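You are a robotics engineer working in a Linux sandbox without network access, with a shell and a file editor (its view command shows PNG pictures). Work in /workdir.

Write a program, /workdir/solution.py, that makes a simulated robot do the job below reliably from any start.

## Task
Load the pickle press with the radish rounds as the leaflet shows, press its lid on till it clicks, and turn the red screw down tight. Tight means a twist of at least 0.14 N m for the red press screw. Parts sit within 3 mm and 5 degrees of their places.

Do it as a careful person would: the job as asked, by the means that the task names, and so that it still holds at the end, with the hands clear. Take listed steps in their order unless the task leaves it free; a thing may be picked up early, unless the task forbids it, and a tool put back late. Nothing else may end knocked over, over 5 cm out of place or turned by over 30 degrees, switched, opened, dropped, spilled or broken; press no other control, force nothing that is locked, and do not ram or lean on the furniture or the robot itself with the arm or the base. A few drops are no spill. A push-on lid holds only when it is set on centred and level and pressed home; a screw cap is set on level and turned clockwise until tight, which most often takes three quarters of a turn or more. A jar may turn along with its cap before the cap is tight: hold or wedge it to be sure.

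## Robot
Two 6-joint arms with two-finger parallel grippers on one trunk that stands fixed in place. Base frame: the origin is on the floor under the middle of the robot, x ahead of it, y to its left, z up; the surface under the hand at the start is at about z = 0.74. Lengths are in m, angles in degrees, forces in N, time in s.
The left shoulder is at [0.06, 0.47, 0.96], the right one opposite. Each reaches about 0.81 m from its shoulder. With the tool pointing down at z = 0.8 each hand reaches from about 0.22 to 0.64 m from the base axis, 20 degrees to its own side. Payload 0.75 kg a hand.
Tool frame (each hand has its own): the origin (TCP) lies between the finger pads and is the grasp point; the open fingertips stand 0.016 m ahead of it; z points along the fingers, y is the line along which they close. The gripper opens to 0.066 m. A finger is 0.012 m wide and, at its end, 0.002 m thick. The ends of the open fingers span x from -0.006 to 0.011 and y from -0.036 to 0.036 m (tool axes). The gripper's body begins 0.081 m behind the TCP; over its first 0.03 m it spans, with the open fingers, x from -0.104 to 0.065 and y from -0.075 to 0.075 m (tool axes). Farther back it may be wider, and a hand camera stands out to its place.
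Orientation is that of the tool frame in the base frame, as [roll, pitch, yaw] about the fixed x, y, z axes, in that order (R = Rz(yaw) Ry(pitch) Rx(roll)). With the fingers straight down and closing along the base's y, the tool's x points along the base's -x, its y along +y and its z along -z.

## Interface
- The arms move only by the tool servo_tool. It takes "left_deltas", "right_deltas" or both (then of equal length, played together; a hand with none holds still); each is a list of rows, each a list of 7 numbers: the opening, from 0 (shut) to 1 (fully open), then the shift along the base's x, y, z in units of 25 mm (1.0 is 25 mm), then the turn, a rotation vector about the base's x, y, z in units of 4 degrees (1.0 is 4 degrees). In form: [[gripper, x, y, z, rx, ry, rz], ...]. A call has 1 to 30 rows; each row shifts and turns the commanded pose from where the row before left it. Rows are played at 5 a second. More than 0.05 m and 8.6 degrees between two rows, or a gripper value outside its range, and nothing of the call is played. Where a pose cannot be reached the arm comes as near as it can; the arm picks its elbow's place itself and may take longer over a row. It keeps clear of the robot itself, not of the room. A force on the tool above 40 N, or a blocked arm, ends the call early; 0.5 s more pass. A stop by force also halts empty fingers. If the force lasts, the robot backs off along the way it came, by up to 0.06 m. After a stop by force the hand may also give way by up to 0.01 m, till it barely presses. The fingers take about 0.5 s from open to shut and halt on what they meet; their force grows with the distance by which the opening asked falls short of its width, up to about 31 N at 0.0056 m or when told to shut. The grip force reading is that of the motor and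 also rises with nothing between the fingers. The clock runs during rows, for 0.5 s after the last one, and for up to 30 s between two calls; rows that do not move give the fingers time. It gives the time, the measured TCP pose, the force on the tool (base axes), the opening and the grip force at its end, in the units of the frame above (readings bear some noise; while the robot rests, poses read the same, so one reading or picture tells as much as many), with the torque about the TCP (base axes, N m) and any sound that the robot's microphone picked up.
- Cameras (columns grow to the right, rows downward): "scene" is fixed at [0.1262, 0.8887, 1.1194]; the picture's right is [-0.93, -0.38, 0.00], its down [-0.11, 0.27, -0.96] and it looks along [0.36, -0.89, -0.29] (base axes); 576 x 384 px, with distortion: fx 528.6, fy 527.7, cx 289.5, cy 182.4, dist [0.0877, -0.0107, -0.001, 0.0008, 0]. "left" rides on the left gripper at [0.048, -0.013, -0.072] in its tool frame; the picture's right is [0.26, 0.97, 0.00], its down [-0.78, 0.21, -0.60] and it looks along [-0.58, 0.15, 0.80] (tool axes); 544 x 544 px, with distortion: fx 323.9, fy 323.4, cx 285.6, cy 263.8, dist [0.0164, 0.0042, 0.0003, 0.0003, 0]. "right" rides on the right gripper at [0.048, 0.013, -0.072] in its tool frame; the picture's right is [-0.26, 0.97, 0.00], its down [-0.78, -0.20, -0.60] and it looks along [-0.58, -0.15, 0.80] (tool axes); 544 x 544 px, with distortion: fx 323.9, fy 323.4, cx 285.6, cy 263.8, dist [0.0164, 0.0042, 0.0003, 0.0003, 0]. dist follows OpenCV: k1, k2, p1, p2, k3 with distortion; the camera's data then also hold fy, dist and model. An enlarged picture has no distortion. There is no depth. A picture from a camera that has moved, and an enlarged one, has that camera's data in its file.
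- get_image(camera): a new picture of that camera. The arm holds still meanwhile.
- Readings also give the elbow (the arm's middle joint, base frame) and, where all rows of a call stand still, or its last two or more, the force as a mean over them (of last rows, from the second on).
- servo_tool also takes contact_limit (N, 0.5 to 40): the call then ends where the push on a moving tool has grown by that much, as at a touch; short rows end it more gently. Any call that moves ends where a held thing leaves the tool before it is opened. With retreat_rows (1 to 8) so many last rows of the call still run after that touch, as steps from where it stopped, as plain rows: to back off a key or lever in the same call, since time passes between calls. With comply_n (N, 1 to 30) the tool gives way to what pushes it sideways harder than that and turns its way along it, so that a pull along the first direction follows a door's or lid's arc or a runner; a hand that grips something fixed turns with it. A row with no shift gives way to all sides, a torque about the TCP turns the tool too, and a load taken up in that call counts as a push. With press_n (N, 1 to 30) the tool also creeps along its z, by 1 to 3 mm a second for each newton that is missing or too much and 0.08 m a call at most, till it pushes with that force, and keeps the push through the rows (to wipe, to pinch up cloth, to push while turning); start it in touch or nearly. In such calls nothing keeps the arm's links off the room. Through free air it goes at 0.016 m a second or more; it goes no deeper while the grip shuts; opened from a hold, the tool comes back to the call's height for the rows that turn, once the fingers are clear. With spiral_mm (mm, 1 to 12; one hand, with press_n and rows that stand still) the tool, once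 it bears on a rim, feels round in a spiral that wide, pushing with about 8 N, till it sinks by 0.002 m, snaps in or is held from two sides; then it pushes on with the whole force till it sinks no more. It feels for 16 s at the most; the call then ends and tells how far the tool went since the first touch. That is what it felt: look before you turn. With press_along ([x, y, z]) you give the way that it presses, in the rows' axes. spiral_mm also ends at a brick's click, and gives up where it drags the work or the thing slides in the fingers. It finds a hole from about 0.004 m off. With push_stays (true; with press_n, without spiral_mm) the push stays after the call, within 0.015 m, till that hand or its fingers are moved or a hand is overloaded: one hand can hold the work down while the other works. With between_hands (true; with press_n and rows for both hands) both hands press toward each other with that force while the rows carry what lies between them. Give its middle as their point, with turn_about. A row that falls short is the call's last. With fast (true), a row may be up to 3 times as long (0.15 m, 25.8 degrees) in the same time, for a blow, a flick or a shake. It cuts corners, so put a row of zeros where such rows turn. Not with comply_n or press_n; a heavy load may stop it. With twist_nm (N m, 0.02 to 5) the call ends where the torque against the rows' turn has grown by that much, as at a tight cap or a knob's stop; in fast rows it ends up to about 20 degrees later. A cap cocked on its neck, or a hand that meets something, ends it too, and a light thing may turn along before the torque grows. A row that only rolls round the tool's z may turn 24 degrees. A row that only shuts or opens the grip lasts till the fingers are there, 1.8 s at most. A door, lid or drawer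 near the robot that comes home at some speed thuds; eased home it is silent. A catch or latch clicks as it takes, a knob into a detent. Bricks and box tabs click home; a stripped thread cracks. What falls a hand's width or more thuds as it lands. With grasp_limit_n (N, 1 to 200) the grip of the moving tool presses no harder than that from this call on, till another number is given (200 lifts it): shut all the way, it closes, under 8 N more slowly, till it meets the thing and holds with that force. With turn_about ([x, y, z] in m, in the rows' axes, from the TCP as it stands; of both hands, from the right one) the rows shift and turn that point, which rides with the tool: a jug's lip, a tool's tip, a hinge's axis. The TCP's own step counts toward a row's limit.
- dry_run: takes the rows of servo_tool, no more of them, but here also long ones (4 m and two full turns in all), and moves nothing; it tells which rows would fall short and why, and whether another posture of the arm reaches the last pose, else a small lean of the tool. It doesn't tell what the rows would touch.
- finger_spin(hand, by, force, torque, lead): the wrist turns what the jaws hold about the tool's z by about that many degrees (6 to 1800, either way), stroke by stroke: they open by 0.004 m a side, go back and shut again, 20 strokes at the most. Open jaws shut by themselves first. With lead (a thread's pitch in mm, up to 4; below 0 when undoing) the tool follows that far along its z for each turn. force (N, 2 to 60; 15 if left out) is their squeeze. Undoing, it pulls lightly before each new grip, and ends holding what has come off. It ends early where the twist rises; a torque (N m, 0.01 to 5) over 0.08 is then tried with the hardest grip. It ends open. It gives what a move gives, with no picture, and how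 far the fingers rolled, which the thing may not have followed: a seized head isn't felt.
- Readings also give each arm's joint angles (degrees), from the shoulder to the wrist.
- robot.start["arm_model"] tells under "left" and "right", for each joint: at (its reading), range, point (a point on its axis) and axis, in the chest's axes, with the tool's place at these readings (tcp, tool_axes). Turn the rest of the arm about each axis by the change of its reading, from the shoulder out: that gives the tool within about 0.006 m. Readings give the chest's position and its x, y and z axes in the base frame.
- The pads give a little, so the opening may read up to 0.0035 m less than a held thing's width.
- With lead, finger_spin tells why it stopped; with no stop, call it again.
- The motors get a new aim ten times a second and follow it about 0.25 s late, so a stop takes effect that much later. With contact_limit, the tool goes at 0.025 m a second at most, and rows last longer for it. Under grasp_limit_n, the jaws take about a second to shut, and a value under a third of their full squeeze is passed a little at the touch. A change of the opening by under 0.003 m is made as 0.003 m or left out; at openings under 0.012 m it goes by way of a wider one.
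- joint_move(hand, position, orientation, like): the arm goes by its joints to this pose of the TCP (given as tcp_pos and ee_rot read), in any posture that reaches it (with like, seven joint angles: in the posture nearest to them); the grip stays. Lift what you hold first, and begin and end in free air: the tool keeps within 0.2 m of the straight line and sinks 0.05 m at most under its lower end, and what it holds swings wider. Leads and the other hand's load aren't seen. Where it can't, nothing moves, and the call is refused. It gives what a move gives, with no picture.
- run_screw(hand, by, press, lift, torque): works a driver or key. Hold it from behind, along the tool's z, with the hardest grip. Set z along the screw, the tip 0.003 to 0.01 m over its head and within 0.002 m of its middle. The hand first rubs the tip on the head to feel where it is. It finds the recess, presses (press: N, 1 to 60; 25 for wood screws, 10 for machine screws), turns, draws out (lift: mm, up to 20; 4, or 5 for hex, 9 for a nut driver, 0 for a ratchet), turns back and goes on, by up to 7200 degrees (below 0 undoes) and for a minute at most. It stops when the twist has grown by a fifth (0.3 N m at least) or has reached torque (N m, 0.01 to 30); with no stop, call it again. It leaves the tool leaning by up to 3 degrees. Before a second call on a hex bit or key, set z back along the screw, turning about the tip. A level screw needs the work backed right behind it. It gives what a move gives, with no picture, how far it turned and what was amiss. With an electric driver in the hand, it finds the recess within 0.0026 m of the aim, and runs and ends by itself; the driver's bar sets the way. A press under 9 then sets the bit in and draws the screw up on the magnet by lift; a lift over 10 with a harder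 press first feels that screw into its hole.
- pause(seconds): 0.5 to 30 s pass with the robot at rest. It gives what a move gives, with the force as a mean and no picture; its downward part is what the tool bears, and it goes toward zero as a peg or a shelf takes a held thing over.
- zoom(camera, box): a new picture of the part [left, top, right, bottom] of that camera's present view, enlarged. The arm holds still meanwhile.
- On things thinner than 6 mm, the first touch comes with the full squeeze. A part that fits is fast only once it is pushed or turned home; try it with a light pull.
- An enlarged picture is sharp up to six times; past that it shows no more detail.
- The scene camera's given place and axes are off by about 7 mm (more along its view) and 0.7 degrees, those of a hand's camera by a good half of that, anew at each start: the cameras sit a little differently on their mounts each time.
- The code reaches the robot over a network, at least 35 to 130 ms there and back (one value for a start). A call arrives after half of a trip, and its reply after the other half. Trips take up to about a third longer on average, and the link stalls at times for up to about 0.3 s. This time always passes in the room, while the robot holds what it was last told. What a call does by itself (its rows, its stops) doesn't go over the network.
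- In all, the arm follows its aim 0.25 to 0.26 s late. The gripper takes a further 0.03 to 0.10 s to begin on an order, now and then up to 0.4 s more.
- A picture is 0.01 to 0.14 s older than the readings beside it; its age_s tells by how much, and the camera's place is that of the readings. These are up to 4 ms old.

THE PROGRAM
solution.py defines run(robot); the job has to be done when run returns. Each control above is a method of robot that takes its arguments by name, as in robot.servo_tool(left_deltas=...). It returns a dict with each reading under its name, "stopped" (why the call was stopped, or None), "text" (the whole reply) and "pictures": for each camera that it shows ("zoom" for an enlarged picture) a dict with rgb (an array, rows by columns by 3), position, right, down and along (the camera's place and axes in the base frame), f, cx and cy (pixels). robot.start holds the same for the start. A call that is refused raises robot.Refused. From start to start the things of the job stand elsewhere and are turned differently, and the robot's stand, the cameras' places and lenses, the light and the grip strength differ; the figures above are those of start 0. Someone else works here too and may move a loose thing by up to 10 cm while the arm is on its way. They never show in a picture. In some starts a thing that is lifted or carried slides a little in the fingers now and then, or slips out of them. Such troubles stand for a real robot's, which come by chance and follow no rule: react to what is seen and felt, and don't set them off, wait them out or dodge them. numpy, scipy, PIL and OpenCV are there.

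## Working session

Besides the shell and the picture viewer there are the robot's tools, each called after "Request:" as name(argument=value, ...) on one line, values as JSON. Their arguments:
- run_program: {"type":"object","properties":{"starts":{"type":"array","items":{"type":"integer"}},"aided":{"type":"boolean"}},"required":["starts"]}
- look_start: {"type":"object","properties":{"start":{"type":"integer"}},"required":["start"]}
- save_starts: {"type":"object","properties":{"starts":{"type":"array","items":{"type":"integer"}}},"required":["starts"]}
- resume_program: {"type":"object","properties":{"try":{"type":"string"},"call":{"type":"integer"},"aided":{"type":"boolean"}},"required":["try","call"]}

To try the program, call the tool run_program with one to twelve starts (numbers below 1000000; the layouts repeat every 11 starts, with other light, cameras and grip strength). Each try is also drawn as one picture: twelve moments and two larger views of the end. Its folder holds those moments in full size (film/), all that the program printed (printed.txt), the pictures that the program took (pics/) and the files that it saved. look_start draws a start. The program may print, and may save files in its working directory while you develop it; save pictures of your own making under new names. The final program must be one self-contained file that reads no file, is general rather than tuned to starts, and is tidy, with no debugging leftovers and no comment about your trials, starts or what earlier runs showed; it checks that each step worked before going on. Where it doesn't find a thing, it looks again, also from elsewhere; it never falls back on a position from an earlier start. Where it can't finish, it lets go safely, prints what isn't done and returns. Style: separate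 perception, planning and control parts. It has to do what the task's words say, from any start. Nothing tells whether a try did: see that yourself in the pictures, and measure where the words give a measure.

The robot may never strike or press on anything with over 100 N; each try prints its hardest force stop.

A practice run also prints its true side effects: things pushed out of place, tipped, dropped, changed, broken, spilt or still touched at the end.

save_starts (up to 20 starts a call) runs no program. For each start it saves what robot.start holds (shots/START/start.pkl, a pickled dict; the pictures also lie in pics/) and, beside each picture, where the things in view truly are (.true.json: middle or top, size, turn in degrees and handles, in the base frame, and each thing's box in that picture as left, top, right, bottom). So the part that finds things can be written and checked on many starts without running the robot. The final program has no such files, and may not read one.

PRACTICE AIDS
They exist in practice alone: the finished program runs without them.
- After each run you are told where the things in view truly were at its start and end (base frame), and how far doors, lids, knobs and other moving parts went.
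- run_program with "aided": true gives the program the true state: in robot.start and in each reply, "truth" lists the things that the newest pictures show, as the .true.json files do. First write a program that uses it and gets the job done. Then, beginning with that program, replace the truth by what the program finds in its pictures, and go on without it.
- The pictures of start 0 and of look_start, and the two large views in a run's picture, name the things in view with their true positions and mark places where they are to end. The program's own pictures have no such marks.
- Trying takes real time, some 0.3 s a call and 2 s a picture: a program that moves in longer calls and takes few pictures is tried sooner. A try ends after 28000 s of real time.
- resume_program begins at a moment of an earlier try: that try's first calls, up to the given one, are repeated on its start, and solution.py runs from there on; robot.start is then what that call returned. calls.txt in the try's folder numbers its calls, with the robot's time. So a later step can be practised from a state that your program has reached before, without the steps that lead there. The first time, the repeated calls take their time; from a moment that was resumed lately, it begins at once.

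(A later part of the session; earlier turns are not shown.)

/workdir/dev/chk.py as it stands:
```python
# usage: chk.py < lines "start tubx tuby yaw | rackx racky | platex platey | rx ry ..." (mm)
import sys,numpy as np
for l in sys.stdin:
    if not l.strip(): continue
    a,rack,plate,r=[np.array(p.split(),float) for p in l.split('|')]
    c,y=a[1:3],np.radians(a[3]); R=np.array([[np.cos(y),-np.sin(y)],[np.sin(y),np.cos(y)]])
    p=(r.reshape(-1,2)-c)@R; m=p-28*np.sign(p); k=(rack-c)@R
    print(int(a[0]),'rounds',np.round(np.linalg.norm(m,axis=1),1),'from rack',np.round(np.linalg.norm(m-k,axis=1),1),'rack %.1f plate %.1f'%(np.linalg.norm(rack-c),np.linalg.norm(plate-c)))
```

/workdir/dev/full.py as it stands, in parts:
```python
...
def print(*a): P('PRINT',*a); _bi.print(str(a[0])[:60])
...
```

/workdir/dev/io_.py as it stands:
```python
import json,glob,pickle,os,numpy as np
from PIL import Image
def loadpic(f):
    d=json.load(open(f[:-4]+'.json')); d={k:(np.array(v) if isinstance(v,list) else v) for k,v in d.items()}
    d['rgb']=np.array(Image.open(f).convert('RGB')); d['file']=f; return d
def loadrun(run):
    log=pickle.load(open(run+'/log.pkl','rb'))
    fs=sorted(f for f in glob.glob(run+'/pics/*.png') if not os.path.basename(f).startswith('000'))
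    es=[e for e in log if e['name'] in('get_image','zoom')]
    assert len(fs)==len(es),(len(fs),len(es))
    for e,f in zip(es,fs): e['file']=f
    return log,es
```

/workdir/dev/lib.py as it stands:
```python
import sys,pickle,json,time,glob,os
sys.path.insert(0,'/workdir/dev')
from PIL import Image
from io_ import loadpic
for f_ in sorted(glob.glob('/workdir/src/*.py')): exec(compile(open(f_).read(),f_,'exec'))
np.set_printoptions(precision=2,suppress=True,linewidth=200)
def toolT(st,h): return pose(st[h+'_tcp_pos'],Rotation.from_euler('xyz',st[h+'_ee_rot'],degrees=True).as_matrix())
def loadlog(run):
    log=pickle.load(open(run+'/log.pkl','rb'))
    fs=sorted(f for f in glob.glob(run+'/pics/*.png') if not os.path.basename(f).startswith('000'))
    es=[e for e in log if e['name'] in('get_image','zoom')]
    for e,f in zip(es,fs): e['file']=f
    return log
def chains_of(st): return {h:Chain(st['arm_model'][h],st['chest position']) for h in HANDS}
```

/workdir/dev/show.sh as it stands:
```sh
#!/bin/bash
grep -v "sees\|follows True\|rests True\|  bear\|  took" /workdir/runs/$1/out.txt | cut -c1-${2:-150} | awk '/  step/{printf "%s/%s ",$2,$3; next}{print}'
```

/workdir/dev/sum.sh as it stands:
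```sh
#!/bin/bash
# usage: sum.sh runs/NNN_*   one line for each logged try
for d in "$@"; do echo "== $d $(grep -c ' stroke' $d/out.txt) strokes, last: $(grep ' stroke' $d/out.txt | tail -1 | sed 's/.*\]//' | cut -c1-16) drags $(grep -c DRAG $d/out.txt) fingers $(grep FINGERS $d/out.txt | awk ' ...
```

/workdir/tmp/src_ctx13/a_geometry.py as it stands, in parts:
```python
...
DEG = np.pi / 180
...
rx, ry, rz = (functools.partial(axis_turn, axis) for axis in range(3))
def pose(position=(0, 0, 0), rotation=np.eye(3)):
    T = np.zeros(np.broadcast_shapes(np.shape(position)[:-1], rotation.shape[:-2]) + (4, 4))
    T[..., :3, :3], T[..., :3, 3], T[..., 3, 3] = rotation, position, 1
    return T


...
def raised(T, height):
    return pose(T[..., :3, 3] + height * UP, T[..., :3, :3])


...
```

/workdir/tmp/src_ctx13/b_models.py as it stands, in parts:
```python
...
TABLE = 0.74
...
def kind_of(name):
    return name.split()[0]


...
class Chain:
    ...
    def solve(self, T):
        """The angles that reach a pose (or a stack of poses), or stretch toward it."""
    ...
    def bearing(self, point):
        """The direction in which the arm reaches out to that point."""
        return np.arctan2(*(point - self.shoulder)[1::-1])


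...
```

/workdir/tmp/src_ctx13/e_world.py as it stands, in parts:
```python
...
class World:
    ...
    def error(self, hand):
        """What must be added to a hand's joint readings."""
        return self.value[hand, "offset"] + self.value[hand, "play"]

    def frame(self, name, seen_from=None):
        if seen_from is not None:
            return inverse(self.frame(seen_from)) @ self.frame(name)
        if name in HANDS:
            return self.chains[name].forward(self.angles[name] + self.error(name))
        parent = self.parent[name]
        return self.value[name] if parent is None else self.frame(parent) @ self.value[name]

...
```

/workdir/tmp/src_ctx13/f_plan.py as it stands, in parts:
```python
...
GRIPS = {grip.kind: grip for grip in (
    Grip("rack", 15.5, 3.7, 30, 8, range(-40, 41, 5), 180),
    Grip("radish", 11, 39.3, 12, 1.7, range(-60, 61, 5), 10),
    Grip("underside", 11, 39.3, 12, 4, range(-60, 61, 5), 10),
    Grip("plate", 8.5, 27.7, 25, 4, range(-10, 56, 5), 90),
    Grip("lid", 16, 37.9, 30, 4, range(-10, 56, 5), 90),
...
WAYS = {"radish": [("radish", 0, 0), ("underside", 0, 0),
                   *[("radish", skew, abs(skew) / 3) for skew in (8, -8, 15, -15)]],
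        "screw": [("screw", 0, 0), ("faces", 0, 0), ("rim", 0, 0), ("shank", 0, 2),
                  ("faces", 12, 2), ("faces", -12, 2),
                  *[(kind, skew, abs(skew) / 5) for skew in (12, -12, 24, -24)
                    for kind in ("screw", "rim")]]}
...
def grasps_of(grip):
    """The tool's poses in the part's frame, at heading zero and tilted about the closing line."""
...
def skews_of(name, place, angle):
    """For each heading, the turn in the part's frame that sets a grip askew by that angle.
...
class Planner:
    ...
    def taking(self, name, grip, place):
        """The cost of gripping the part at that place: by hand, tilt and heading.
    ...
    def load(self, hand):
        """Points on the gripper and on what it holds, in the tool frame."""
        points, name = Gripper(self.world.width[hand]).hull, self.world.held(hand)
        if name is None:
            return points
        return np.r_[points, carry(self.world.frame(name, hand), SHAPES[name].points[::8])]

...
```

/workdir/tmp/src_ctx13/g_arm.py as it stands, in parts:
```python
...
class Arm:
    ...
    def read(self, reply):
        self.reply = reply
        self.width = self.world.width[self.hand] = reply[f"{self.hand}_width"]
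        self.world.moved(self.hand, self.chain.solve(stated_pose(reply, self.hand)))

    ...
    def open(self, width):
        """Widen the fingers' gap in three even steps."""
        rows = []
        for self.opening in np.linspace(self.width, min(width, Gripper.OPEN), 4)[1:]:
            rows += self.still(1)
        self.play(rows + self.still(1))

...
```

Request:
run_program(starts=[257,258,259,260,261,262,263,264,265,266,267])

```text
start 257: the program ran to its end; ended at 296 s after 101 calls; force stops 0; side effects: none; picture: runs/066_start257/film.png
truly, at the start (base frame, m): pickle press tub middle [0.453, -0.055, 0.773], turned -90.0 degrees; drain rack middle [0.314, -0.051, 0.753], turned -95.0 degrees; pressure plate middle [0.401, 0.082, 0.751], turned -4.0 degrees; radish round middle [0.281, -0.158, 0.759], turned -94.0 degrees; radish round middle [0.35, -0.162, 0.759], turned -94.0 degrees; radish round middle [0.465, -0.19, 0.759], turned -97.0 degrees; radish round middle [0.613, -0.119, 0.751], turned 125.0 degrees; pickle press lid middle [0.593, 0.125, 0.757], turned 176.0 degrees; red press screw middle [0.622, -0.21, 0.761], turned -108.0 degrees; steel tea infuser middle [0.283, -0.28, 0.762], turned -90.0 degrees; blue guest cup middle [0.423, -0.28, 0.773], turned -90.0 degrees; tea ball middle [0.353, -0.28, 0.751], turned -90.0 degrees; radish dish middle [0.384, -0.164, 0.744], turned -94.0 degrees; wooden saucer middle [0.523, -0.28, 0.746], turned -90.0 degrees; pink napkin middle [0.367, -0.48, 0.746], its own corners [[0.253, -0.389, 0.744], [0.266, -0.633, 0.753], [0.369, -0.406, 0.745], [0.502, -0.374, 0.744]], 66% lying open; blue cup lid middle [0.62, -0.31, 0.755], turned -90.0 degrees
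truly, at the end (base frame, m): pickle press tub middle [0.451, -0.056, 0.773], turned -90.0 degrees; drain rack middle [0.452, -0.055, 0.756], turned -90.0 degrees; pressure plate middle [0.401, 0.082, 0.751], turned -4.0 degrees; radish round middle [0.281, -0.158, 0.759], turned -94.0 degrees; radish round middle [0.479, -0.027, 0.761], turned 157.0 degrees; radish round middle [0.465, -0.19, 0.759], turned -97.0 degrees; radish round middle [0.663, -0.042, 0.751], turned 128.0 degrees; pickle press lid middle [0.593, 0.125, 0.757], turned 176.0 degrees; red press screw middle [0.622, -0.21, 0.761], turned -108.0 degrees; steel tea infuser middle [0.283, -0.28, 0.762], turned -90.0 degrees; pink napkin middle [0.367, -0.48, 0.746], its own corners [[0.253, -0.389, 0.744], [0.266, -0.633, 0.753], [0.369, -0.406, 0.745], [0.502, -0.374, 0.744]], 66% lying open; tea ball middle [0.353, -0.28, 0.751], turned -90.0 degrees; blue guest cup middle [0.423, -0.28, 0.773], turned -90.0 degrees; radish dish middle [0.384, -0.164, 0.744], turned -94.0 degrees; wooden saucer middle [0.523, -0.28, 0.746], turned -90.0 degrees
the radish 4 is not where it was; trying again
no hand can bring the radish 4 to its place; trying again
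no hand can bring the radish 4 to its place; trying again
no hand can bring the radish 4 to its place; trying again
no hand can bring the radish 4 to its place; trying again
no hand can bring the radish 4 to its place; trying again
Stopped: too much went wrong with the radish 4. Not done: la

start 258: the program ran to its end; ended at 1202 s after 641 calls; force stops 0; side effects: none; picture: runs/066_start258/film.png
truly, at the start (base frame, m): pickle press tub middle [0.453, -0.055, 0.773], turned -90.0 degrees; drain rack middle [0.312, -0.057, 0.753], turned -80.0 degrees; pressure plate middle [0.297, 0.082, 0.751], turned -99.0 degrees; radish round middle [0.317, -0.179, 0.759], turned 179.0 degrees; radish round middle [0.383, -0.182, 0.759], turned -9.0 degrees; radish round middle [0.56, -0.09, 0.751], turned 122.0 degrees; radish round middle [0.582, -0.16, 0.751], turned 82.0 degrees; pickle press lid middle [0.442, 0.088, 0.757], turned -92.0 degrees; red press screw middle [0.558, -0.029, 0.761], turned -121.0 degrees; steel tea infuser middle [0.283, -0.28, 0.762], turned -90.0 degrees; radish dish middle [0.378, -0.178, 0.744], turned -84.0 degrees; tea ball middle [0.353, -0.28, 0.751], turned -90.0 degrees; blue guest cup middle [0.423, -0.28, 0.773], turned -90.0 degrees; screw holder middle [0.565, 0.02, 0.755], turned -90.0 degrees; wooden saucer middle [0.523, -0.28, 0.746], turned -90.0 degrees; pink napkin middle [0.367, -0.48, 0.746], its own corners [[0.253, -0.389, 0.744], [0.266, -0.633, 0.753], [0.369, -0.406, 0.745], [0.502, -0.374, 0.744]], 66% lying open
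truly, at the end (base frame, m): pickle press tub middle [0.452, -0.055, 0.773], turned -93.0 degrees; drain rack middle [0.451, -0.054, 0.756], turned -93.0 degrees; pressure plate middle [0.452, -0.055, 0.783], turned 178.0 degrees; radish round middle [0.477, -0.085, 0.761], turned -122.0 degrees; radish round middle [0.422, -0.081, 0.761], turned 28.0 degrees; pickle press lid middle [0.452, -0.055, 0.816], turned 177.0 degrees; red press screw middle [0.452, -0.055, 0.823], turned 102.0 degrees; steel tea infuser middle [0.283, -0.28, 0.762], turned -90.0 degrees; pink napkin middle [0.367, -0.48, 0.746], its own corners [[0.253, -0.389, 0.744], [0.266, -0.633, 0.753], [0.369, -0.406, 0.745], [0.502, -0.374, 0.744]], 66% lying open; tea ball middle [0.353, -0.28, 0.751], turned -90.0 degrees; blue guest cup middle [0.423, -0.28, 0.773], turned -90.0 degrees; radish dish middle [0.378, -0.178, 0.744], turned -84.0 degrees; wooden saucer middle [0.523, -0.28, 0.746], turned -90.0 degrees
The press is loaded, its lid has clicked and the screw is ti

start 259: the program ran to its end; ended at 989 s after 478 calls; force stops 0; side effects: none; picture: runs/066_start259/film.png
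truly, at the start (base frame, m): pickle press tub middle [0.44, -0.047, 0.773], turned -91.0 degrees; drain rack middle [0.29, -0.04, 0.753], turned -90.0 degrees; pressure plate middle [0.313, 0.108, 0.751], turned -88.0 degrees; radish round middle [0.3, -0.215, 0.758], turned -3.0 degrees; radish round middle [0.354, -0.146, 0.757], turned 3.0 degrees; radish round middle [0.614, -0.055, 0.751], turned 176.0 degrees; radish round middle [0.606, -0.171, 0.751], turned -25.0 degrees; pickle press lid middle [0.453, 0.112, 0.757], turned -87.0 degrees; red press screw middle [0.423, -0.169, 0.769], turned -101.0 degrees; blue guest cup middle [0.423, -0.28, 0.773], turned -90.0 degrees; tea ball middle [0.353, -0.28, 0.751], turned -90.0 degrees; steel tea infuser middle [0.283, -0.28, 0.762], turned -90.0 degrees; radish dish middle [0.39, -0.177, 0.744], turned -86.0 degrees; wooden saucer middle [0.523, -0.28, 0.746], turned -90.0 degrees; pink napkin middle [0.367, -0.48, 0.746], its own corners [[0.253, -0.389, 0.744], [0.266, -0.633, 0.753], [0.369, -0.406, 0.745], [0.502, -0.374, 0.744]], 66% lying open; screw holder middle [0.565, 0.02, 0.755], turned -90.0 degrees
truly, at the end (base frame, m): pickle press tub middle [0.441, -0.049, 0.773], turned -93.0 degrees; drain rack middle [0.442, -0.05, 0.756], turned -94.0 degrees; pressure plate middle [0.442, -0.051, 0.783], turned 177.0 degrees; radish round middle [0.416, -0.021, 0.761], turned -90.0 degrees; radish round middle [0.472, -0.024, 0.761], turned -69.0 degrees; pickle press lid middle [0.441, -0.049, 0.816], turned 176.0 degrees; red press screw middle [0.441, -0.049, 0.823], turned 176.0 degrees; steel tea infuser middle [0.283, -0.28, 0.762], turned -90.0 degrees; pink napkin middle [0.367, -0.48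, 0.746], its own corners [[0.253, -0.389, 0.744], [0.266, -0.633, 0.753], [0.369, -0.406, 0.745], [0.502, -0.374, 0.744]], 66% lying open; tea ball middle [0.353, -0.28, 0.751], turned -90.0 degrees; blue guest cup middle [0.423, -0.28, 0.773], turned -90.0 degrees; radish dish middle [0.39, -0.177, 0.744], turned -86.0 degrees; wooden saucer middle [0.523, -0.28, 0.746], turned -90.0 degrees; blue cup lid middle [0.62, -0.31, 0.755], turned -90.0 degrees
the fingers couldn't close on the rack; trying again
The press is loaded, its lid has clicked and the screw is ti

start 260: the program ran to its end; ended at 1205 s after 655 calls; force stops 0; side effects: none; picture: runs/066_start260/film.png
truly, at the start (base frame, m): pickle press tub middle [0.49, -0.1, 0.773], turned -6.0 degrees; drain rack middle [0.349, -0.101, 0.753], turned 11.0 degrees; pressure plate middle [0.37, 0.044, 0.751], turned -92.0 degrees; radish round middle [0.352, -0.22, 0.759], turned -94.0 degrees; radish round middle [0.421, -0.225, 0.759], turned -94.0 degrees; radish round middle [0.676, -0.217, 0.751], turned 157.0 degrees; radish round middle [0.558, -0.22, 0.759], turned -1.0 degrees; pickle press lid middle [0.5, 0.053, 0.757], turned -89.0 degrees; red press screw middle [0.645, -0.137, 0.761], turned -4.0 degrees; blue guest cup middle [0.473, -0.33, 0.773], turned -90.0 degrees; tea ball middle [0.403, -0.33, 0.751], turned -90.0 degrees; steel tea infuser middle [0.333, -0.33, 0.762], turned -90.0 degrees; radish dish middle [0.455, -0.228, 0.744], turned -94.0 degrees; wooden saucer middle [0.573, -0.33, 0.746], turned -90.0 degrees; pink napkin middle [0.417, -0.53, 0.746], its own corners [[0.303, -0.439, 0.744], [0.316, -0.683, 0.753], [0.419, -0.456, 0.745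], [0.552, -0.424, 0.744]], 66% lying open; blue cup lid middle [0.67, -0.36, 0.755], turned -90.0 degrees
truly, at the end (base frame, m): pickle press tub middle [0.495, -0.107, 0.773], turned -7.0 degrees; drain rack middle [0.495, -0.106, 0.756], turned -7.0 degrees; pressure plate middle [0.496, -0.106, 0.783], turned 173.0 degrees; radish round middle [0.464, -0.132, 0.761], turned -14.0 degrees; radish round middle [0.52, -0.139, 0.761], turned 118.0 degrees; pickle press lid middle [0.495, -0.107, 0.816], turned -7.0 degrees; red press screw middle [0.495, -0.107, 0.823], turned 53.0 degrees; steel tea infuser middle [0.333, -0.33, 0.762], turned -90.0 degrees; tea ball middle [0.403, -0.33, 0.751], turned -90.0 degrees; pink napkin middle [0.417, -0.53, 0.746], its own corners [[0.303, -0.439, 0.744], [0.316, -0.683, 0.753], [0.419, -0.456, 0.745], [0.552, -0.424, 0.744]], 66% lying open; blue guest cup middle [0.473, -0.33, 0.773], turned -90.0 degrees; radish dish middle [0.455, -0.228, 0.744], turned -94.0 degrees; wooden saucer middle [0.573, -0.33, 0.746], turned -90.0 degrees
The press is loaded, its lid has clicked and the screw is ti

start 261: the program ran to its end; ended at 946 s after 475 calls; force stops 0; side effects: none; picture: runs/066_start261/film.png
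truly, at the start (base frame, m): pickle press tub middle [0.461, 0.049, 0.773], turned -90.0 degrees; drain rack middle [0.295, 0.044, 0.753], turned -83.0 degrees; pressure plate middle [0.313, 0.212, 0.751], turned -91.0 degrees; radish round middle [0.288, -0.072, 0.759], turned 30.0 degrees; radish round middle [0.462, -0.094, 0.759], turned 118.0 degrees; radish round middle [0.631, 0.167, 0.751], turned 95.0 degrees; radish round middle [0.551, -0.09, 0.759], turned -164.0 degrees; pickle press lid middle [0.445, 0.214, 0.757], turned -92.0 degrees; red press screw middle [0.634, 0.083, 0.761], turned -145.0 degrees; steel tea infuser middle [0.283, -0.18, 0.762], turned -90.0 degrees; blue guest cup middle [0.423, -0.18, 0.773], turned -90.0 degrees; tea ball middle [0.353, -0.18, 0.751], turned -90.0 degrees; radish dish middle [0.423, -0.072, 0.744], turned -95.0 degrees; wooden saucer middle [0.523, -0.18, 0.746], turned -90.0 degrees; screw holder middle [0.565, 0.12, 0.755], turned -90.0 degrees; pink napkin middle [0.367, -0.38, 0.746], its own corners [[0.253, -0.289, 0.744], [0.266, -0.533, 0.753], [0.369, -0.306, 0.745], [0.502, -0.274, 0.744]], 66% lying open
truly, at the end (base frame, m): pickle press tub middle [0.464, 0.044, 0.773], turned -95.0 degrees; drain rack middle [0.465, 0.043, 0.756], turned -95.0 degrees; pressure plate middle [0.465, 0.043, 0.783], turned -5.0 degrees; radish round middle [0.434, 0.017, 0.761], turned 6.0 degrees; radish round middle [0.438, 0.074, 0.761], turned 42.0 degrees; radish round middle [0.495, 0.069, 0.761], turned 107.0 degrees; pickle press lid middle [0.464, 0.044, 0.816], turned -95.0 degrees; red press screw middle [0.464, 0.044, 0.823], turned 116.0 degrees; pink napkin middle [0.367, -0.38, 0.746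], its own corners [[0.253, -0.289, 0.744], [0.266, -0.533, 0.753], [0.369, -0.306, 0.745], [0.502, -0.274, 0.744]], 66% lying open; steel tea infuser middle [0.283, -0.18, 0.762], turned -90.0 degrees; tea ball middle [0.353, -0.18, 0.751], turned -90.0 degrees; blue guest cup middle [0.423, -0.18, 0.773], turned -90.0 degrees; wooden saucer middle [0.523, -0.18, 0.746], turned -90.0 degrees
The press is loaded, its lid has clicked and the screw is ti

start 262: the program ran to its end; ended at 990 s after 522 calls; force stops 0; side effects: none; picture: runs/066_start262/film.png
truly, at the start (base frame, m): pickle press tub middle [0.454, 0.149, 0.773], turned -90.0 degrees; drain rack middle [0.305, 0.178, 0.753], turned -85.0 degrees; pressure plate middle [0.294, 0.315, 0.751], turned -96.0 degrees; radish round middle [0.308, 0.049, 0.759], turned 173.0 degrees; radish round middle [0.382, -0.003, 0.756], turned 103.0 degrees; radish round middle [0.626, 0.146, 0.751], turned -80.0 degrees; radish round middle [0.602, 0.052, 0.751], turned -97.0 degrees; pickle press lid middle [0.448, 0.297, 0.757], turned -94.0 degrees; red press screw middle [0.506, 0.034, 0.769], turned 161.0 degrees; steel tea infuser middle [0.283, -0.08, 0.762], turned -90.0 degrees; blue guest cup middle [0.423, -0.08, 0.773], turned -90.0 degrees; tea ball middle [0.353, -0.08, 0.751], turned -90.0 degrees; radish dish middle [0.401, 0.032, 0.744], turned -92.0 degrees; wooden saucer middle [0.523, -0.08, 0.746], turned -90.0 degrees; screw holder middle [0.565, 0.22, 0.755], turned -90.0 degrees; pink napkin middle [0.367, -0.28, 0.746], its own corners [[0.253, -0.189, 0.744], [0.266, -0.433, 0.753], [0.369, -0.206, 0.745], [0.502, -0.174, 0.744]], 66% lying open
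truly, at the end (base frame, m): pickle press tub middle [0.455, 0.149, 0.773], turned -91.0 degrees; drain rack middle [0.454, 0.149, 0.756], turned -91.0 degrees; pressure plate middle [0.454, 0.15, 0.783], turned -91.0 degrees; radish round middle [0.427, 0.177, 0.761], turned 168.0 degrees; radish round middle [0.483, 0.177, 0.761], turned -44.0 degrees; pickle press lid middle [0.455, 0.149, 0.816], turned -91.0 degrees; red press screw middle [0.455, 0.149, 0.823], turned -2.0 degrees; pink napkin middle [0.367, -0.28, 0.746], its own corners [[0.253, -0.189, 0.744], [0.266, -0.433, 0.753], [0.369, -0.206, 0.745], [0.502, -0.174, 0.744]], 66% lying open; steel tea infuser middle [0.283, -0.08, 0.762], turned -90.0 degrees; tea ball middle [0.353, -0.08, 0.751], turned -90.0 degrees; screw holder middle [0.565, 0.22, 0.755], turned -90.0 degrees; blue guest cup middle [0.423, -0.08, 0.773], turned -90.0 degrees
The press is loaded, its lid has clicked and the screw is ti

start 263: the program ran to its end; ended at 1129 s after 584 calls; force stops 0; side effects: none; picture: runs/066_start263/film.png
truly, at the start (base frame, m): pickle press tub middle [0.453, 0.095, 0.773], turned -90.0 degrees; drain rack middle [0.303, 0.104, 0.753], turned -92.0 degrees; pressure plate middle [0.285, 0.246, 0.751], turned 162.0 degrees; radish round middle [0.287, -0.057, 0.758], turned 60.0 degrees; radish round middle [0.361, -0.025, 0.759], turned -90.0 degrees; radish round middle [0.614, 0.081, 0.751], turned -164.0 degrees; radish round middle [0.545, -0.036, 0.755], turned 153.0 degrees; pickle press lid middle [0.454, 0.246, 0.757], turned -85.0 degrees; red press screw middle [0.595, 0.273, 0.761], turned 59.0 degrees; steel tea infuser middle [0.283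, -0.13, 0.762], turned -90.0 degrees; tea ball middle [0.353, -0.13, 0.751], turned -90.0 degrees; blue guest cup middle [0.423, -0.13, 0.773], turned -90.0 degrees; radish dish middle [0.395, -0.025, 0.744], turned -90.0 degrees; wooden saucer middle [0.523, -0.13, 0.746], turned -90.0 degrees; screw holder middle [0.565, 0.17, 0.755], turned -90.0 degrees; pink napkin middle [0.367, -0.33, 0.746], its own corners [[0.253, -0.239, 0.744], [0.266, -0.483, 0.753], [0.369, -0.256, 0.745], [0.502, -0.224, 0.744]], 66% lying open
truly, at the end (base frame, m): pickle press tub middle [0.453, 0.098, 0.773], turned -91.0 degrees; drain rack middle [0.452, 0.098, 0.756], turned -91.0 degrees; pressure plate middle [0.453, 0.098, 0.783], turned 89.0 degrees; radish round middle [0.424, 0.127, 0.761], turned -93.0 degrees; radish round middle [0.48, 0.126, 0.761], turned -126.0 degrees; pickle press lid middle [0.453, 0.098, 0.816], turned -91.0 degrees; red press screw middle [0.453, 0.098, 0.823], turned -16.0 degrees; pink napkin middle [0.367, -0.33, 0.746], its own corners [[0.253, -0.239, 0.744], [0.266, -0.483, 0.753], [0.369, -0.256, 0.745], [0.502, -0.224, 0.744]], 66% lying open; steel tea infuser middle [0.283, -0.13, 0.762], turned -90.0 degrees; tea ball middle [0.353, -0.13, 0.751], turned -90.0 degrees; blue guest cup middle [0.423, -0.13, 0.773], turned -90.0 degrees
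the lid slipped out of the fingers; trying again
The press is loaded, its lid has clicked and the screw is ti

start 264: the program ran to its end; ended at 1051 s after 526 calls; force stops 0; side effects: none; picture: runs/066_start264/film.png
truly, at the start (base frame, m): pickle press tub middle [0.442, 0.082, 0.773], turned -90.0 degrees; drain rack middle [0.31, 0.095, 0.753], turned -88.0 degrees; pressure plate middle [0.314, 0.222, 0.751], turned -88.0 degrees; radish round middle [0.35, -0.068, 0.755], turned -105.0 degrees; radish round middle [0.576, 0.023, 0.751], turned 79.0 degrees; radish round middle [0.408, -0.05, 0.759], turned -90.0 degrees; radish round middle [0.58, -0.048, 0.751], turned 79.0 degrees; pickle press lid middle [0.455, 0.261, 0.757], turned -86.0 degrees; red press screw middle [0.598, 0.239, 0.761], turned 84.0 degrees; steel tea infuser middle [0.283, -0.13, 0.762], turned -90.0 degrees; tea ball middle [0.353, -0.13, 0.751], turned -90.0 degrees; blue guest cup middle [0.423, -0.13, 0.773], turned -90.0 degrees; radish dish middle [0.395, -0.025, 0.744], turned -90.0 degrees; wooden saucer middle [0.523, -0.13, 0.746], turned -90.0 degrees; screw holder middle [0.565, 0.17, 0.755], turned -90.0 degrees; pink napkin middle [0.367, -0.33, 0.746], its own corners [[0.253, -0.239, 0.744], [0.266, -0.483, 0.753], [0.369, -0.256, 0.745], [0.502, -0.224, 0.744]], 66% lying open
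truly, at the end (base frame, m): pickle press tub middle [0.442, 0.082, 0.773], turned -92.0 degrees; drain rack middle [0.443, 0.081, 0.756], turned -92.0 degrees; pressure plate middle [0.442, 0.081, 0.783], turned -92.0 degrees; radish round middle [0.468, 0.054, 0.761], turned -51.0 degrees; radish round middle [0.414, 0.054, 0.761], turned -151.0 degrees; pickle press lid middle [0.442, 0.082, 0.816], turned 178.0 degrees; red press screw middle [0.442, 0.082, 0.823], turned -2.0 degrees; pink napkin middle [0.367, -0.33, 0.746], its own corners [[0.253, -0.239, 0.744], [0.266, -0.483, 0.753], [0.369, -0.256, 0.745], [0.502, -0.224, 0.744]], 66% lying open; steel tea infuser middle [0.283, -0.13, 0.762], turned -90.0 degrees; blue guest cup middle [0.423, -0.13, 0.773], turned -90.0 degrees
The press is loaded, its lid has clicked and the screw is ti

start 265: the program ran to its end; ended at 1084 s after 556 calls; force stops 0; side effects: none; picture: runs/066_start265/film.png
truly, at the start (base frame, m): pickle press tub middle [0.446, -0.045, 0.773], turned -94.0 degrees; drain rack middle [0.291, -0.037, 0.753], turned -94.0 degrees; pressure plate middle [0.29, 0.115, 0.751], turned -91.0 degrees; radish round middle [0.269, -0.178, 0.757], turned -29.0 degrees; radish round middle [0.377, -0.164, 0.759], turned -92.0 degrees; radish round middle [0.479, -0.181, 0.759], turned 114.0 degrees; radish round middle [0.56, -0.192, 0.755], turned -51.0 degrees; pickle press lid middle [0.45, 0.114, 0.757], turned -79.0 degrees; red press screw middle [0.609, -0.101, 0.761], turned 30.0 degrees; steel tea infuser middle [0.283, -0.28, 0.762], turned -90.0 degrees; radish dish middle [0.412, -0.165, 0.744], turned -92.0 degrees; tea ball middle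 [0.353, -0.28, 0.751], turned -90.0 degrees; blue guest cup middle [0.423, -0.28, 0.773], turned -90.0 degrees; screw holder middle [0.565, 0.02, 0.755], turned -90.0 degrees; wooden saucer middle [0.523, -0.28, 0.746], turned -90.0 degrees
truly, at the end (base frame, m): pickle press tub middle [0.446, -0.047, 0.773], turned -97.0 degrees; drain rack middle [0.445, -0.046, 0.756], turned -97.0 degrees; pressure plate middle [0.445, -0.047, 0.783], turned -97.0 degrees; radish round middle [0.469, -0.079, 0.761], turned 126.0 degrees; radish round middle [0.414, -0.071, 0.761], turned 153.0 degrees; radish round middle [0.421, -0.016, 0.761], turned 107.0 degrees; pickle press lid middle [0.446, -0.047, 0.816], turned -7.0 degrees; red press screw middle [0.446, -0.047, 0.823], turned 38.0 degrees; steel tea infuser middle [0.283, -0.28, 0.762], turned -90.0 degrees; pink napkin middle [0.367, -0.48, 0.746], its own corners [[0.253, -0.389, 0.744], [0.267, -0.633, 0.753], [0.369, -0.406, 0.745], [0.502, -0.374, 0.744]], 66% lying open; tea ball middle [0.353, -0.28, 0.751], turned -90.0 degrees; blue guest cup middle [0.423, -0.28, 0.773], turned -90.0 degrees; wooden saucer middle [0.523, -0.28, 0.746], turned -90.0 degrees; radish dish middle [0.412, -0.165, 0.744], turned -92.0 degrees
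The press is loaded, its lid has clicked and the screw is ti

start 266: the program ran to its end; ended at 1146 s after 591 calls; force stops 0; side effects: none; picture: runs/066_start266/film.png
truly, at the start (base frame, m): pickle press tub middle [0.454, -0.046, 0.773], turned -84.0 degrees; drain rack middle [0.29, -0.053, 0.753], turned -90.0 degrees; pressure plate middle [0.303, 0.091, 0.751], turned 165.0 degrees; radish round middle [0.288, -0.162, 0.759], turned -91.0 degrees; radish round middle [0.358, -0.181, 0.759], turned -21.0 degrees; radish round middle [0.426, -0.164, 0.759], turned -91.0 degrees; radish round middle [0.606, -0.184, 0.751], turned 175.0 degrees; pickle press lid middle [0.458, 0.105, 0.757], turned -96.0 degrees; red press screw middle [0.611, -0.1, 0.761], turned -22.0 degrees; blue guest cup middle [0.423, -0.28, 0.773], turned -90.0 degrees; tea ball middle [0.353, -0.28, 0.751], turned -90.0 degrees; steel tea infuser middle [0.283, -0.28, 0.762], turned -90.0 degrees; radish dish middle [0.392, -0.164, 0.744], turned -91.0 degrees; wooden saucer middle [0.523, -0.28, 0.746], turned -90.0 degrees; blue cup lid middle [0.62, -0.31, 0.755], turned -90.0 degrees; pink napkin middle [0.367, -0.48, 0.746], its own corners [[0.253, -0.389, 0.744], [0.266, -0.633, 0.753], [0.369, -0.406, 0.745], [0.502, -0.374, 0.744]], 66% lying open
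truly, at the end (base frame, m): pickle press tub middle [0.449, -0.043, 0.773], turned -88.0 degrees; drain rack middle [0.449, -0.043, 0.756], turned -88.0 degrees; pressure plate middle [0.45, -0.043, 0.783], turned 92.0 degrees; radish round middle [0.476, -0.015, 0.761], turned -119.0 degrees; radish round middle [0.421, -0.073, 0.761], turned 160.0 degrees; pickle press lid middle [0.449, -0.043, 0.816], turned -178.0 degrees; red press screw middle [0.449, -0.043, 0.823], turned 48.0 degrees; steel tea infuser middle [0.283, -0.28, 0.762], turned -90.0 degrees; pink napkin middle [0.367, -0.48, 0.746], its own corners [[0.253, -0.389, 0.744], [0.266, -0.633, 0.753], [0.369, -0.406, 0.745], [0.502, -0.374, 0.744]], 66% lying open; tea ball middle [0.353, -0.28, 0.751], turned -90.0 degrees; blue guest cup middle [0.423, -0.28, 0.773], turned -90.0 degrees; radish dish middle [0.392, -0.164, 0.744], turned -91.0 degrees; wooden saucer middle [0.523, -0.28, 0.746], turned -90.0 degrees; blue cup lid middle [0.62, -0.31, 0.755], turned -90.0 degrees
The press is loaded, its lid has clicked and the screw is ti

start 267: the program ran to its end; ended at 1101 s after 558 calls; force stops 0; side effects: none; picture: runs/066_start267/film.png
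truly, at the start (base frame, m): pickle press tub middle [0.449, 0.044, 0.773], turned -88.0 degrees; drain rack middle [0.298, 0.035, 0.753], turned -81.0 degrees; pressure plate middle [0.304, 0.199, 0.751], turned 167.0 degrees; radish round middle [0.273, -0.114, 0.757], turned 139.0 degrees; radish round middle [0.367, -0.078, 0.759], turned -88.0 degrees; radish round middle [0.529, -0.056, 0.759], turned 107.0 degrees; radish round middle [0.608, 0.203, 0.751], turned -8.0 degrees; pickle press lid middle [0.453, 0.193, 0.757], turned -90.0 degrees; red press screw middle [0.638, 0.07, 0.761], turned -177.0 degrees; radish dish middle [0.401, -0.076, 0.744], turned -88.0 degrees; steel tea infuser middle [0.283, -0.18, 0.762], turned -90.0 degrees; tea ball middle [0.353, -0.18, 0.751], turned -90.0 degrees; blue guest cup middle [0.423, -0.18, 0.773], turned -90.0 degrees; wooden saucer middle [0.523, -0.18, 0.746], turned -90.0 degrees; screw holder middle [0.565, 0.12, 0.755], turned -90.0 degrees; pink napkin middle [0.367, -0.38, 0.746], its own corners [[0.253, -0.289, 0.744], [0.266, -0.533, 0.753], [0.369, -0.306, 0.745], [0.502, -0.274, 0.744]], 66% lying open
truly, at the end (base frame, m): pickle press tub middle [0.45, 0.042, 0.773], turned -91.0 degrees; drain rack middle [0.451, 0.041, 0.756], turned -91.0 degrees; pressure plate middle [0.45, 0.041, 0.783], turned -91.0 degrees; radish round middle [0.423, 0.069, 0.761], turned -121.0 degrees; radish round middle [0.478, 0.069, 0.761], turned 23.0 degrees; pickle press lid middle [0.45, 0.042, 0.816], turned -91.0 degrees; red press screw middle [0.45, 0.042, 0.823], turned 59.0 degrees; pink napkin middle [0.367, -0.38, 0.746], its own corners [[0.253, -0.289, 0.744], [0.266, -0.533, 0.753],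 [0.369, -0.306, 0.745], [0.502, -0.274, 0.744]], 66% lying open; steel tea infuser middle [0.283, -0.18, 0.762], turned -90.0 degrees; tea ball middle [0.353, -0.18, 0.751], turned -90.0 degrees; blue guest cup middle [0.423, -0.18, 0.773], turned -90.0 degrees; wooden saucer middle [0.523, -0.18, 0.746], turned -90.0 degrees; radish dish middle [0.401, -0.076, 0.744], turned -88.0 degrees
The press is loaded, its lid has clicked and the screw is ti
```

```bash
cd /workdir && export OMP_NUM_THREADS=1; python3 dev/chk.py <<'E'
258 452 -55 -93 | 451 -54 | 452 -55 | 477 -85 422 -81
259 441 -49 -93 | 442 -50 | 442 -51 | 416 -21 472 -24
260 495 -107 -7 | 495 -106 | 496 -106 | 464 -132 520 -139
261 464 44 -95 | 465 43 | 465 43 | 434 17 438 74 495 69
262 455 149 -91 | 454 149 | 454 150 | 427 177 483 177
263 453 98 -91 | 452 98 | 453 98 | 424 127 480 126
264 442 82 -92 | 443 81 | 442 81 | 468 54 414 54
265 446 -47 -97 | 445 -46 | 445 -47 | 469 -79 414 -71 421 -16
266 449 -43 -88 | 449 -43 | 450 -43 | 476 -15 421 -73
267 450 42 -91 | 451 41 | 450 41 | 423 69 478 69
E
dev/sum.sh runs/066_* | cut -c1-120 | uniq; dev/show.sh 066_start257 | sed -n '/MARK lay_round/,$p' | head -30; python3 - <<'E'
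import pickle
l=pickle.load(open('runs/066_start257/log.pkl','rb')); print(l[0]['arm_model']['right']['range'],l[0]['arm_model']['right']['point'][1],l[0]['arm_model']['left']['point'][1],l[0]['chest position'])
E
```

```text
258 rounds [1.6 0.8] from rack [1.6 0.7] rack 1.4 plate 0.0
259 rounds [2.1 2.2] from rack [0.7 0.8] rack 1.4 plate 2.2
260 rounds [0.7 1. ] from rack [1.6 1.9] rack 1.0 plate 1.4
261 rounds [1.6 0.6 0.8] from rack [0.9 1.7 0.6] rack 1.4 plate 1.4
262 rounds [0.7 0.7] from rack [0.7 0.7] rack 1.0 plate 1.4
263 rounds [1.6 1.6] from rack [0.7 0.7] rack 1.0 plate 0.0
264 rounds [1.4 1.4] from rack [2.8 0. ] rack 1.4 plate 1.0
265 rounds [1.6 0.9 0.7] from rack [1.8 0.7 1.3] rack 1.4 plate 1.0
266 rounds [1.  1.4] from rack [1.  1.4] rack 0.0 plate 1.0
267 rounds [1.6 0.7] from rack [0.7 1.6] rack 1.4 plate 1.0
== runs/066_start257 0 strokes, last:  drags 0 fingers 0.95 0.93  maxleave 
PRINT the radish 4 is not where it was; trying again
PRINT no hand can bring the radish 4 to its place; trying again
PRINT Stopped: too much went wrong with the radish 4. Not done: lay the radish rounds on it; put the plate on them; see 
== runs/066_start258 8 strokes, last:  0.45 -25 0.4499 drags 4 fingers 0.93 0.93  maxleave 2.5
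== runs/066_start259 8 strokes, last:  0.41 -37 0.4099 drags 0 fingers 0.96 0.95  maxleave 1.1
PRINT the fingers couldn't close on the rack; trying again
== runs/066_start260 8 strokes, last:  0.42 -42 0.4200 drags 5 fingers 0.94 0.94  maxleave 1
== runs/066_start261 8 strokes, last:  0.47 -72 0.47 drags 2 fingers 0.96 0.93  maxleave 0.5
== runs/066_start262 8 strokes, last:  0.36 -66 0.3600 drags 2 fingers 0.94 0.95  maxleave 1.2
== runs/066_start263 8 strokes, last:  0.34 -55 0.3399 drags 5 fingers 0.95 0.95  maxleave 1
PRINT the lid slipped out of the fingers; trying again
== runs/066_start264 8 strokes, last:  0.33 -73 0.3299 drags 2 fingers 0.95 0.95  maxleave 1.1
== runs/066_start265 8 strokes, last:  0.41 -80 0.4100 drags 2 fingers 0.94 0.95  maxleave 2.3
== runs/066_start266 8 strokes, last:  0.36 -29 0.36 drags 4 fingers 0.96 0.93  maxleave 1.8
== runs/066_start267 8 strokes, last:  0.39 -75 0.39 drags 3 fingers 0.94 0.95  maxleave 1.2
MARK lay_round radish 2 call 47
[47] TAKE radish 2 4.0 right radish head 110 vert 8 
[72]   inspect {'radish 2': True} [array([28.6, 28.6, 10.3,  0.3, -0.8, -0. ])]
RAD right 21.8 -0.4 -9.7 5.4 3.4 0.6 -0.0 -0.1 -1.0 1.6 True
MARK lay_round radish 4 call 72
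[72] TAKE radish 4 4.6 right radish head 40 vert 22 
PRINT the radish 4 is not where it was; trying again
[74] LET_GO
[76] RELOCATE radish 4
[78] TAKE radish 4 inf left radish head 0 vert 57 
PRINT no hand can bring the radish 4 to its place; trying again
[78] LET_GO
[78] RELOCATE radish 4
[80] TAKE radish 4 inf left radish head 0 vert 60 
PRINT no hand can bring the radish 4 to its place; trying again
[80] LET_GO
[80] RELOCATE radish 4
[86] TAKE radish 4 inf left radish head 0 vert 60 
PRINT no hand can bring the radish 4 to its place; trying again
[86] LET_GO
[86] RELOCATE radish 4
[88] TAKE radish 4 inf left radish head 0 vert 58 
PRINT no hand can bring the radish 4 to its place; trying again
[88] LET_GO
[88] RELOCATE radish 4
[90] TAKE radish 4 inf left radish head 0 vert 60 
PRINT no hand can bring the radish 4 to its place; trying again
[90] LET_GO
[90] RELOCATE radish 4
PRINT Stopped: too much went wrong with the radish 4. Not done: lay the radish rounds on it; put the plate on them; see that the screw stays in reach;
[[-175.0, 175.0], [-104.0, 70.0], [0.0, 0.0], [2.0, 178.0], [-175.0, 175.0], [-105.0, 126.0], [-175.0, 175.0]] [0.06, -0.47, 0.0] [0.06, 0.47, 0.0] [-0.0001, 0.0001, 0.96]
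```

View /workdir/runs/066_start257/film.png

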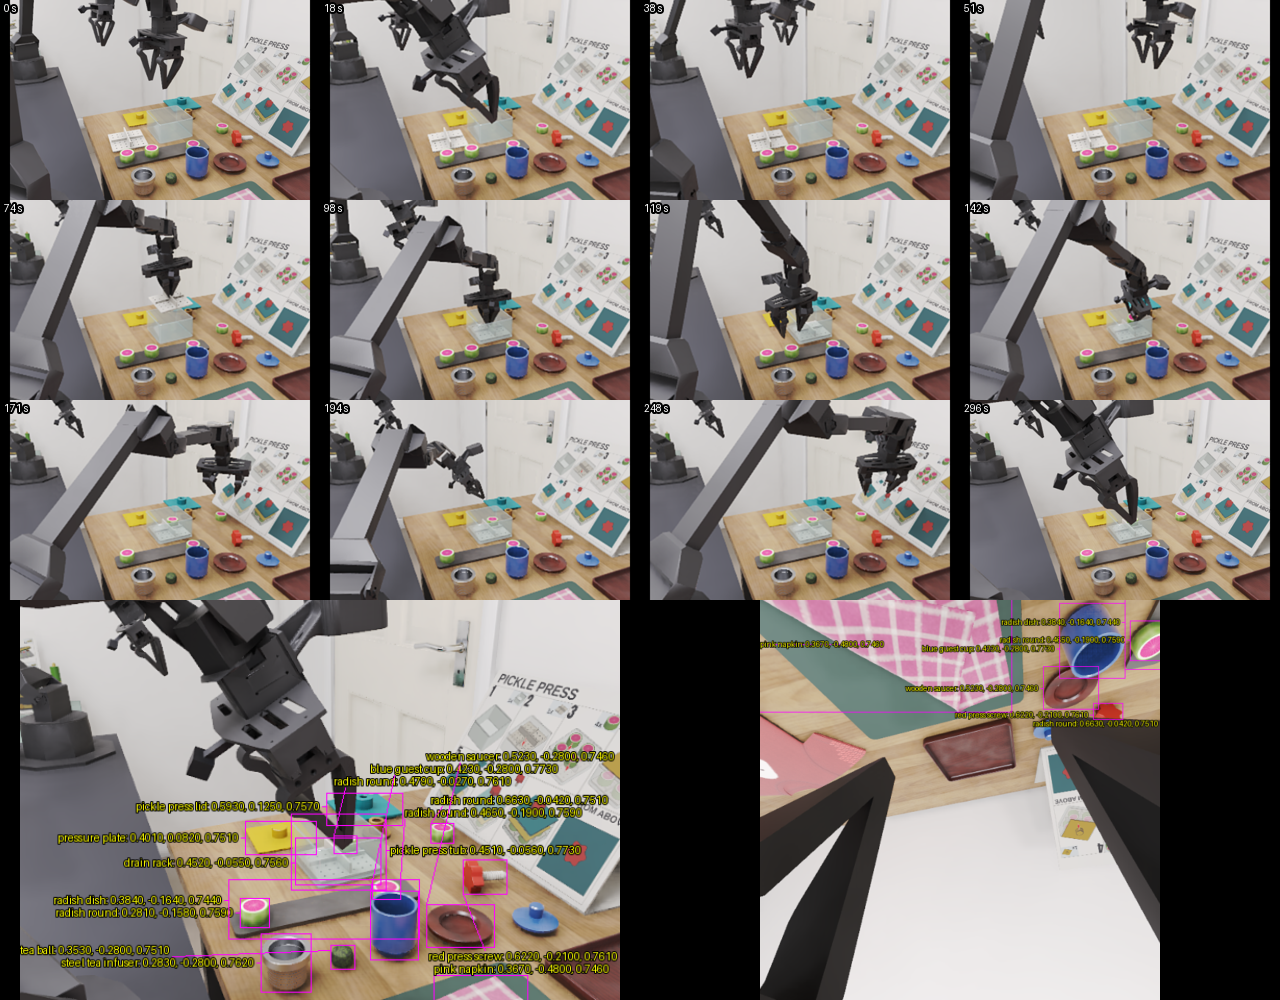

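```bash
cd /workdir && export OMP_NUM_THREADS=1; ls -d runs/0[3-6]*/out.txt | wc -l; grep -l "RELOCATE_TUB" runs/*/out.txt; grep -h "PRINT.*not where it was" runs/0[3-6]*/out.txt | sed 's/ [0-9]//' | sort | uniq -c; grep -c "no hand can" runs/0[3-6]*/out.txt | grep -v ":0"; cat > dev/st.py <<'E'
exec(open('/workdir/dev/lib.py').read())
def state(run,mark):
    st=pickle.loads(pickle.load(open(run+'/marks.pkl','rb'))[mark])
    def make(c,d): o=c.__new__(c); vars(o).update(d); return o
    w=make(World,st['world']); w.chains={h:make(Chain,{'shoulder':p}) for h,p in st['shoulders'].items()}
    return w,make(Planner,dict(st['planner'],world=w))
E
python3 - <<'E'
exec(open('/workdir/dev/st.py').read())
w,pl=state('runs/066_start257','lay_round radish 4'); ch=w.chains['right']; print('error',w.error('right')/DEG)
P=pose([.663,-.042,TABLE],rz(ch.bearing(np.array([.663,-.042,0]))))
for t,g in zip(GRIPS['radish'].tilts,grasps_of(GRIPS['radish'])):
    if t>=35: print(t,np.round(ch.solve(P@g)/DEG),np.round(ch.solve(raised(P@g,.08))/DEG))
d=rz(35*DEG)[:,0]
for name in('radish 4','rack','plate','lid','screw'):
    keep=w.value[name],w.parent[name]; out=[]
    for r in np.arange(.68,.79,.005):
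        T=w.frame(name) if r<.681 else T
        w.value[name],w.parent[name]=pose([*(ch.shoulder+r*d)[:2],TABLE if name!='screw' else T[2,3]],T[:3,:3] if name=='screw' else rz(35*DEG)),None
        ways=WAYS.get(kind_of(name),[(kind_of(name),0,0)])
        c=min(pl.taking(name,GRIPS[k],w.value[name]@skews_of(name,w.value[name],s*DEG))[1].min() for k,s,e in ways)
        if np.isfinite(c): out.append(r)
    w.value[name],w.parent[name]=keep; print(name,'farthest',max(out,default=0))
E
```

```text
126
runs/027_start0/out.txt
runs/027_start3/out.txt
runs/038_start144/out.txt
runs/057_start239/out.txt
      2 PRINT Stopped: the radish is not where it was. Not done: lay the radish rounds on it; put the plate on them; see that the screw stays in reach; set the lid on; press the lid on; stand the screw in the lid; turn the screw tight.
      2 PRINT the lid is not where it was; trying again
     15 PRINT the plate is not where it was; trying again
      7 PRINT the rack is not where it was; trying again
      7 PRINT the radish is not where it was; trying again
     10 PRINT the screw is not where it was; trying again
      3 PRINT the screw or the lid is not where it was; trying again
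runs/030_start115/out.txt:1
runs/030_start117/out.txt:1
runs/036_start135/out.txt:1
runs/038_start146/out.txt:1
runs/066_start257/out.txt:5
error [-0.02 -0.3   0.06  0.72 -0.62 -5.05]
35 [35. 76. 21.  0. 47. -0.] [35. 69. 21.  0. 55. -0.]
40 [35. 77. 21. -0. 41.  0.] [35. 70. 21. -0. 49.  0.]
45 [35. 72. 35.  0. 28.  0.] [35. 64. 36.  0. 35.  0.]
50 [35. 69. 43. -0. 17.  0.] [35. 60. 46. -0. 24.  0.]
55 [35. 68. 49. -0.  8.  0.] [35. 58. 52. -0. 14. -0.]
60 [  35.   67.   54. -180.    1.  180.] [35. 57. 58. -0.  5. -0.]
radish 4 farthest 0.7300000000000001
rack farthest 0.7200000000000001
plate farthest 0.7250000000000001
lid farthest 0.7250000000000001
screw farthest 0.7500000000000001
```

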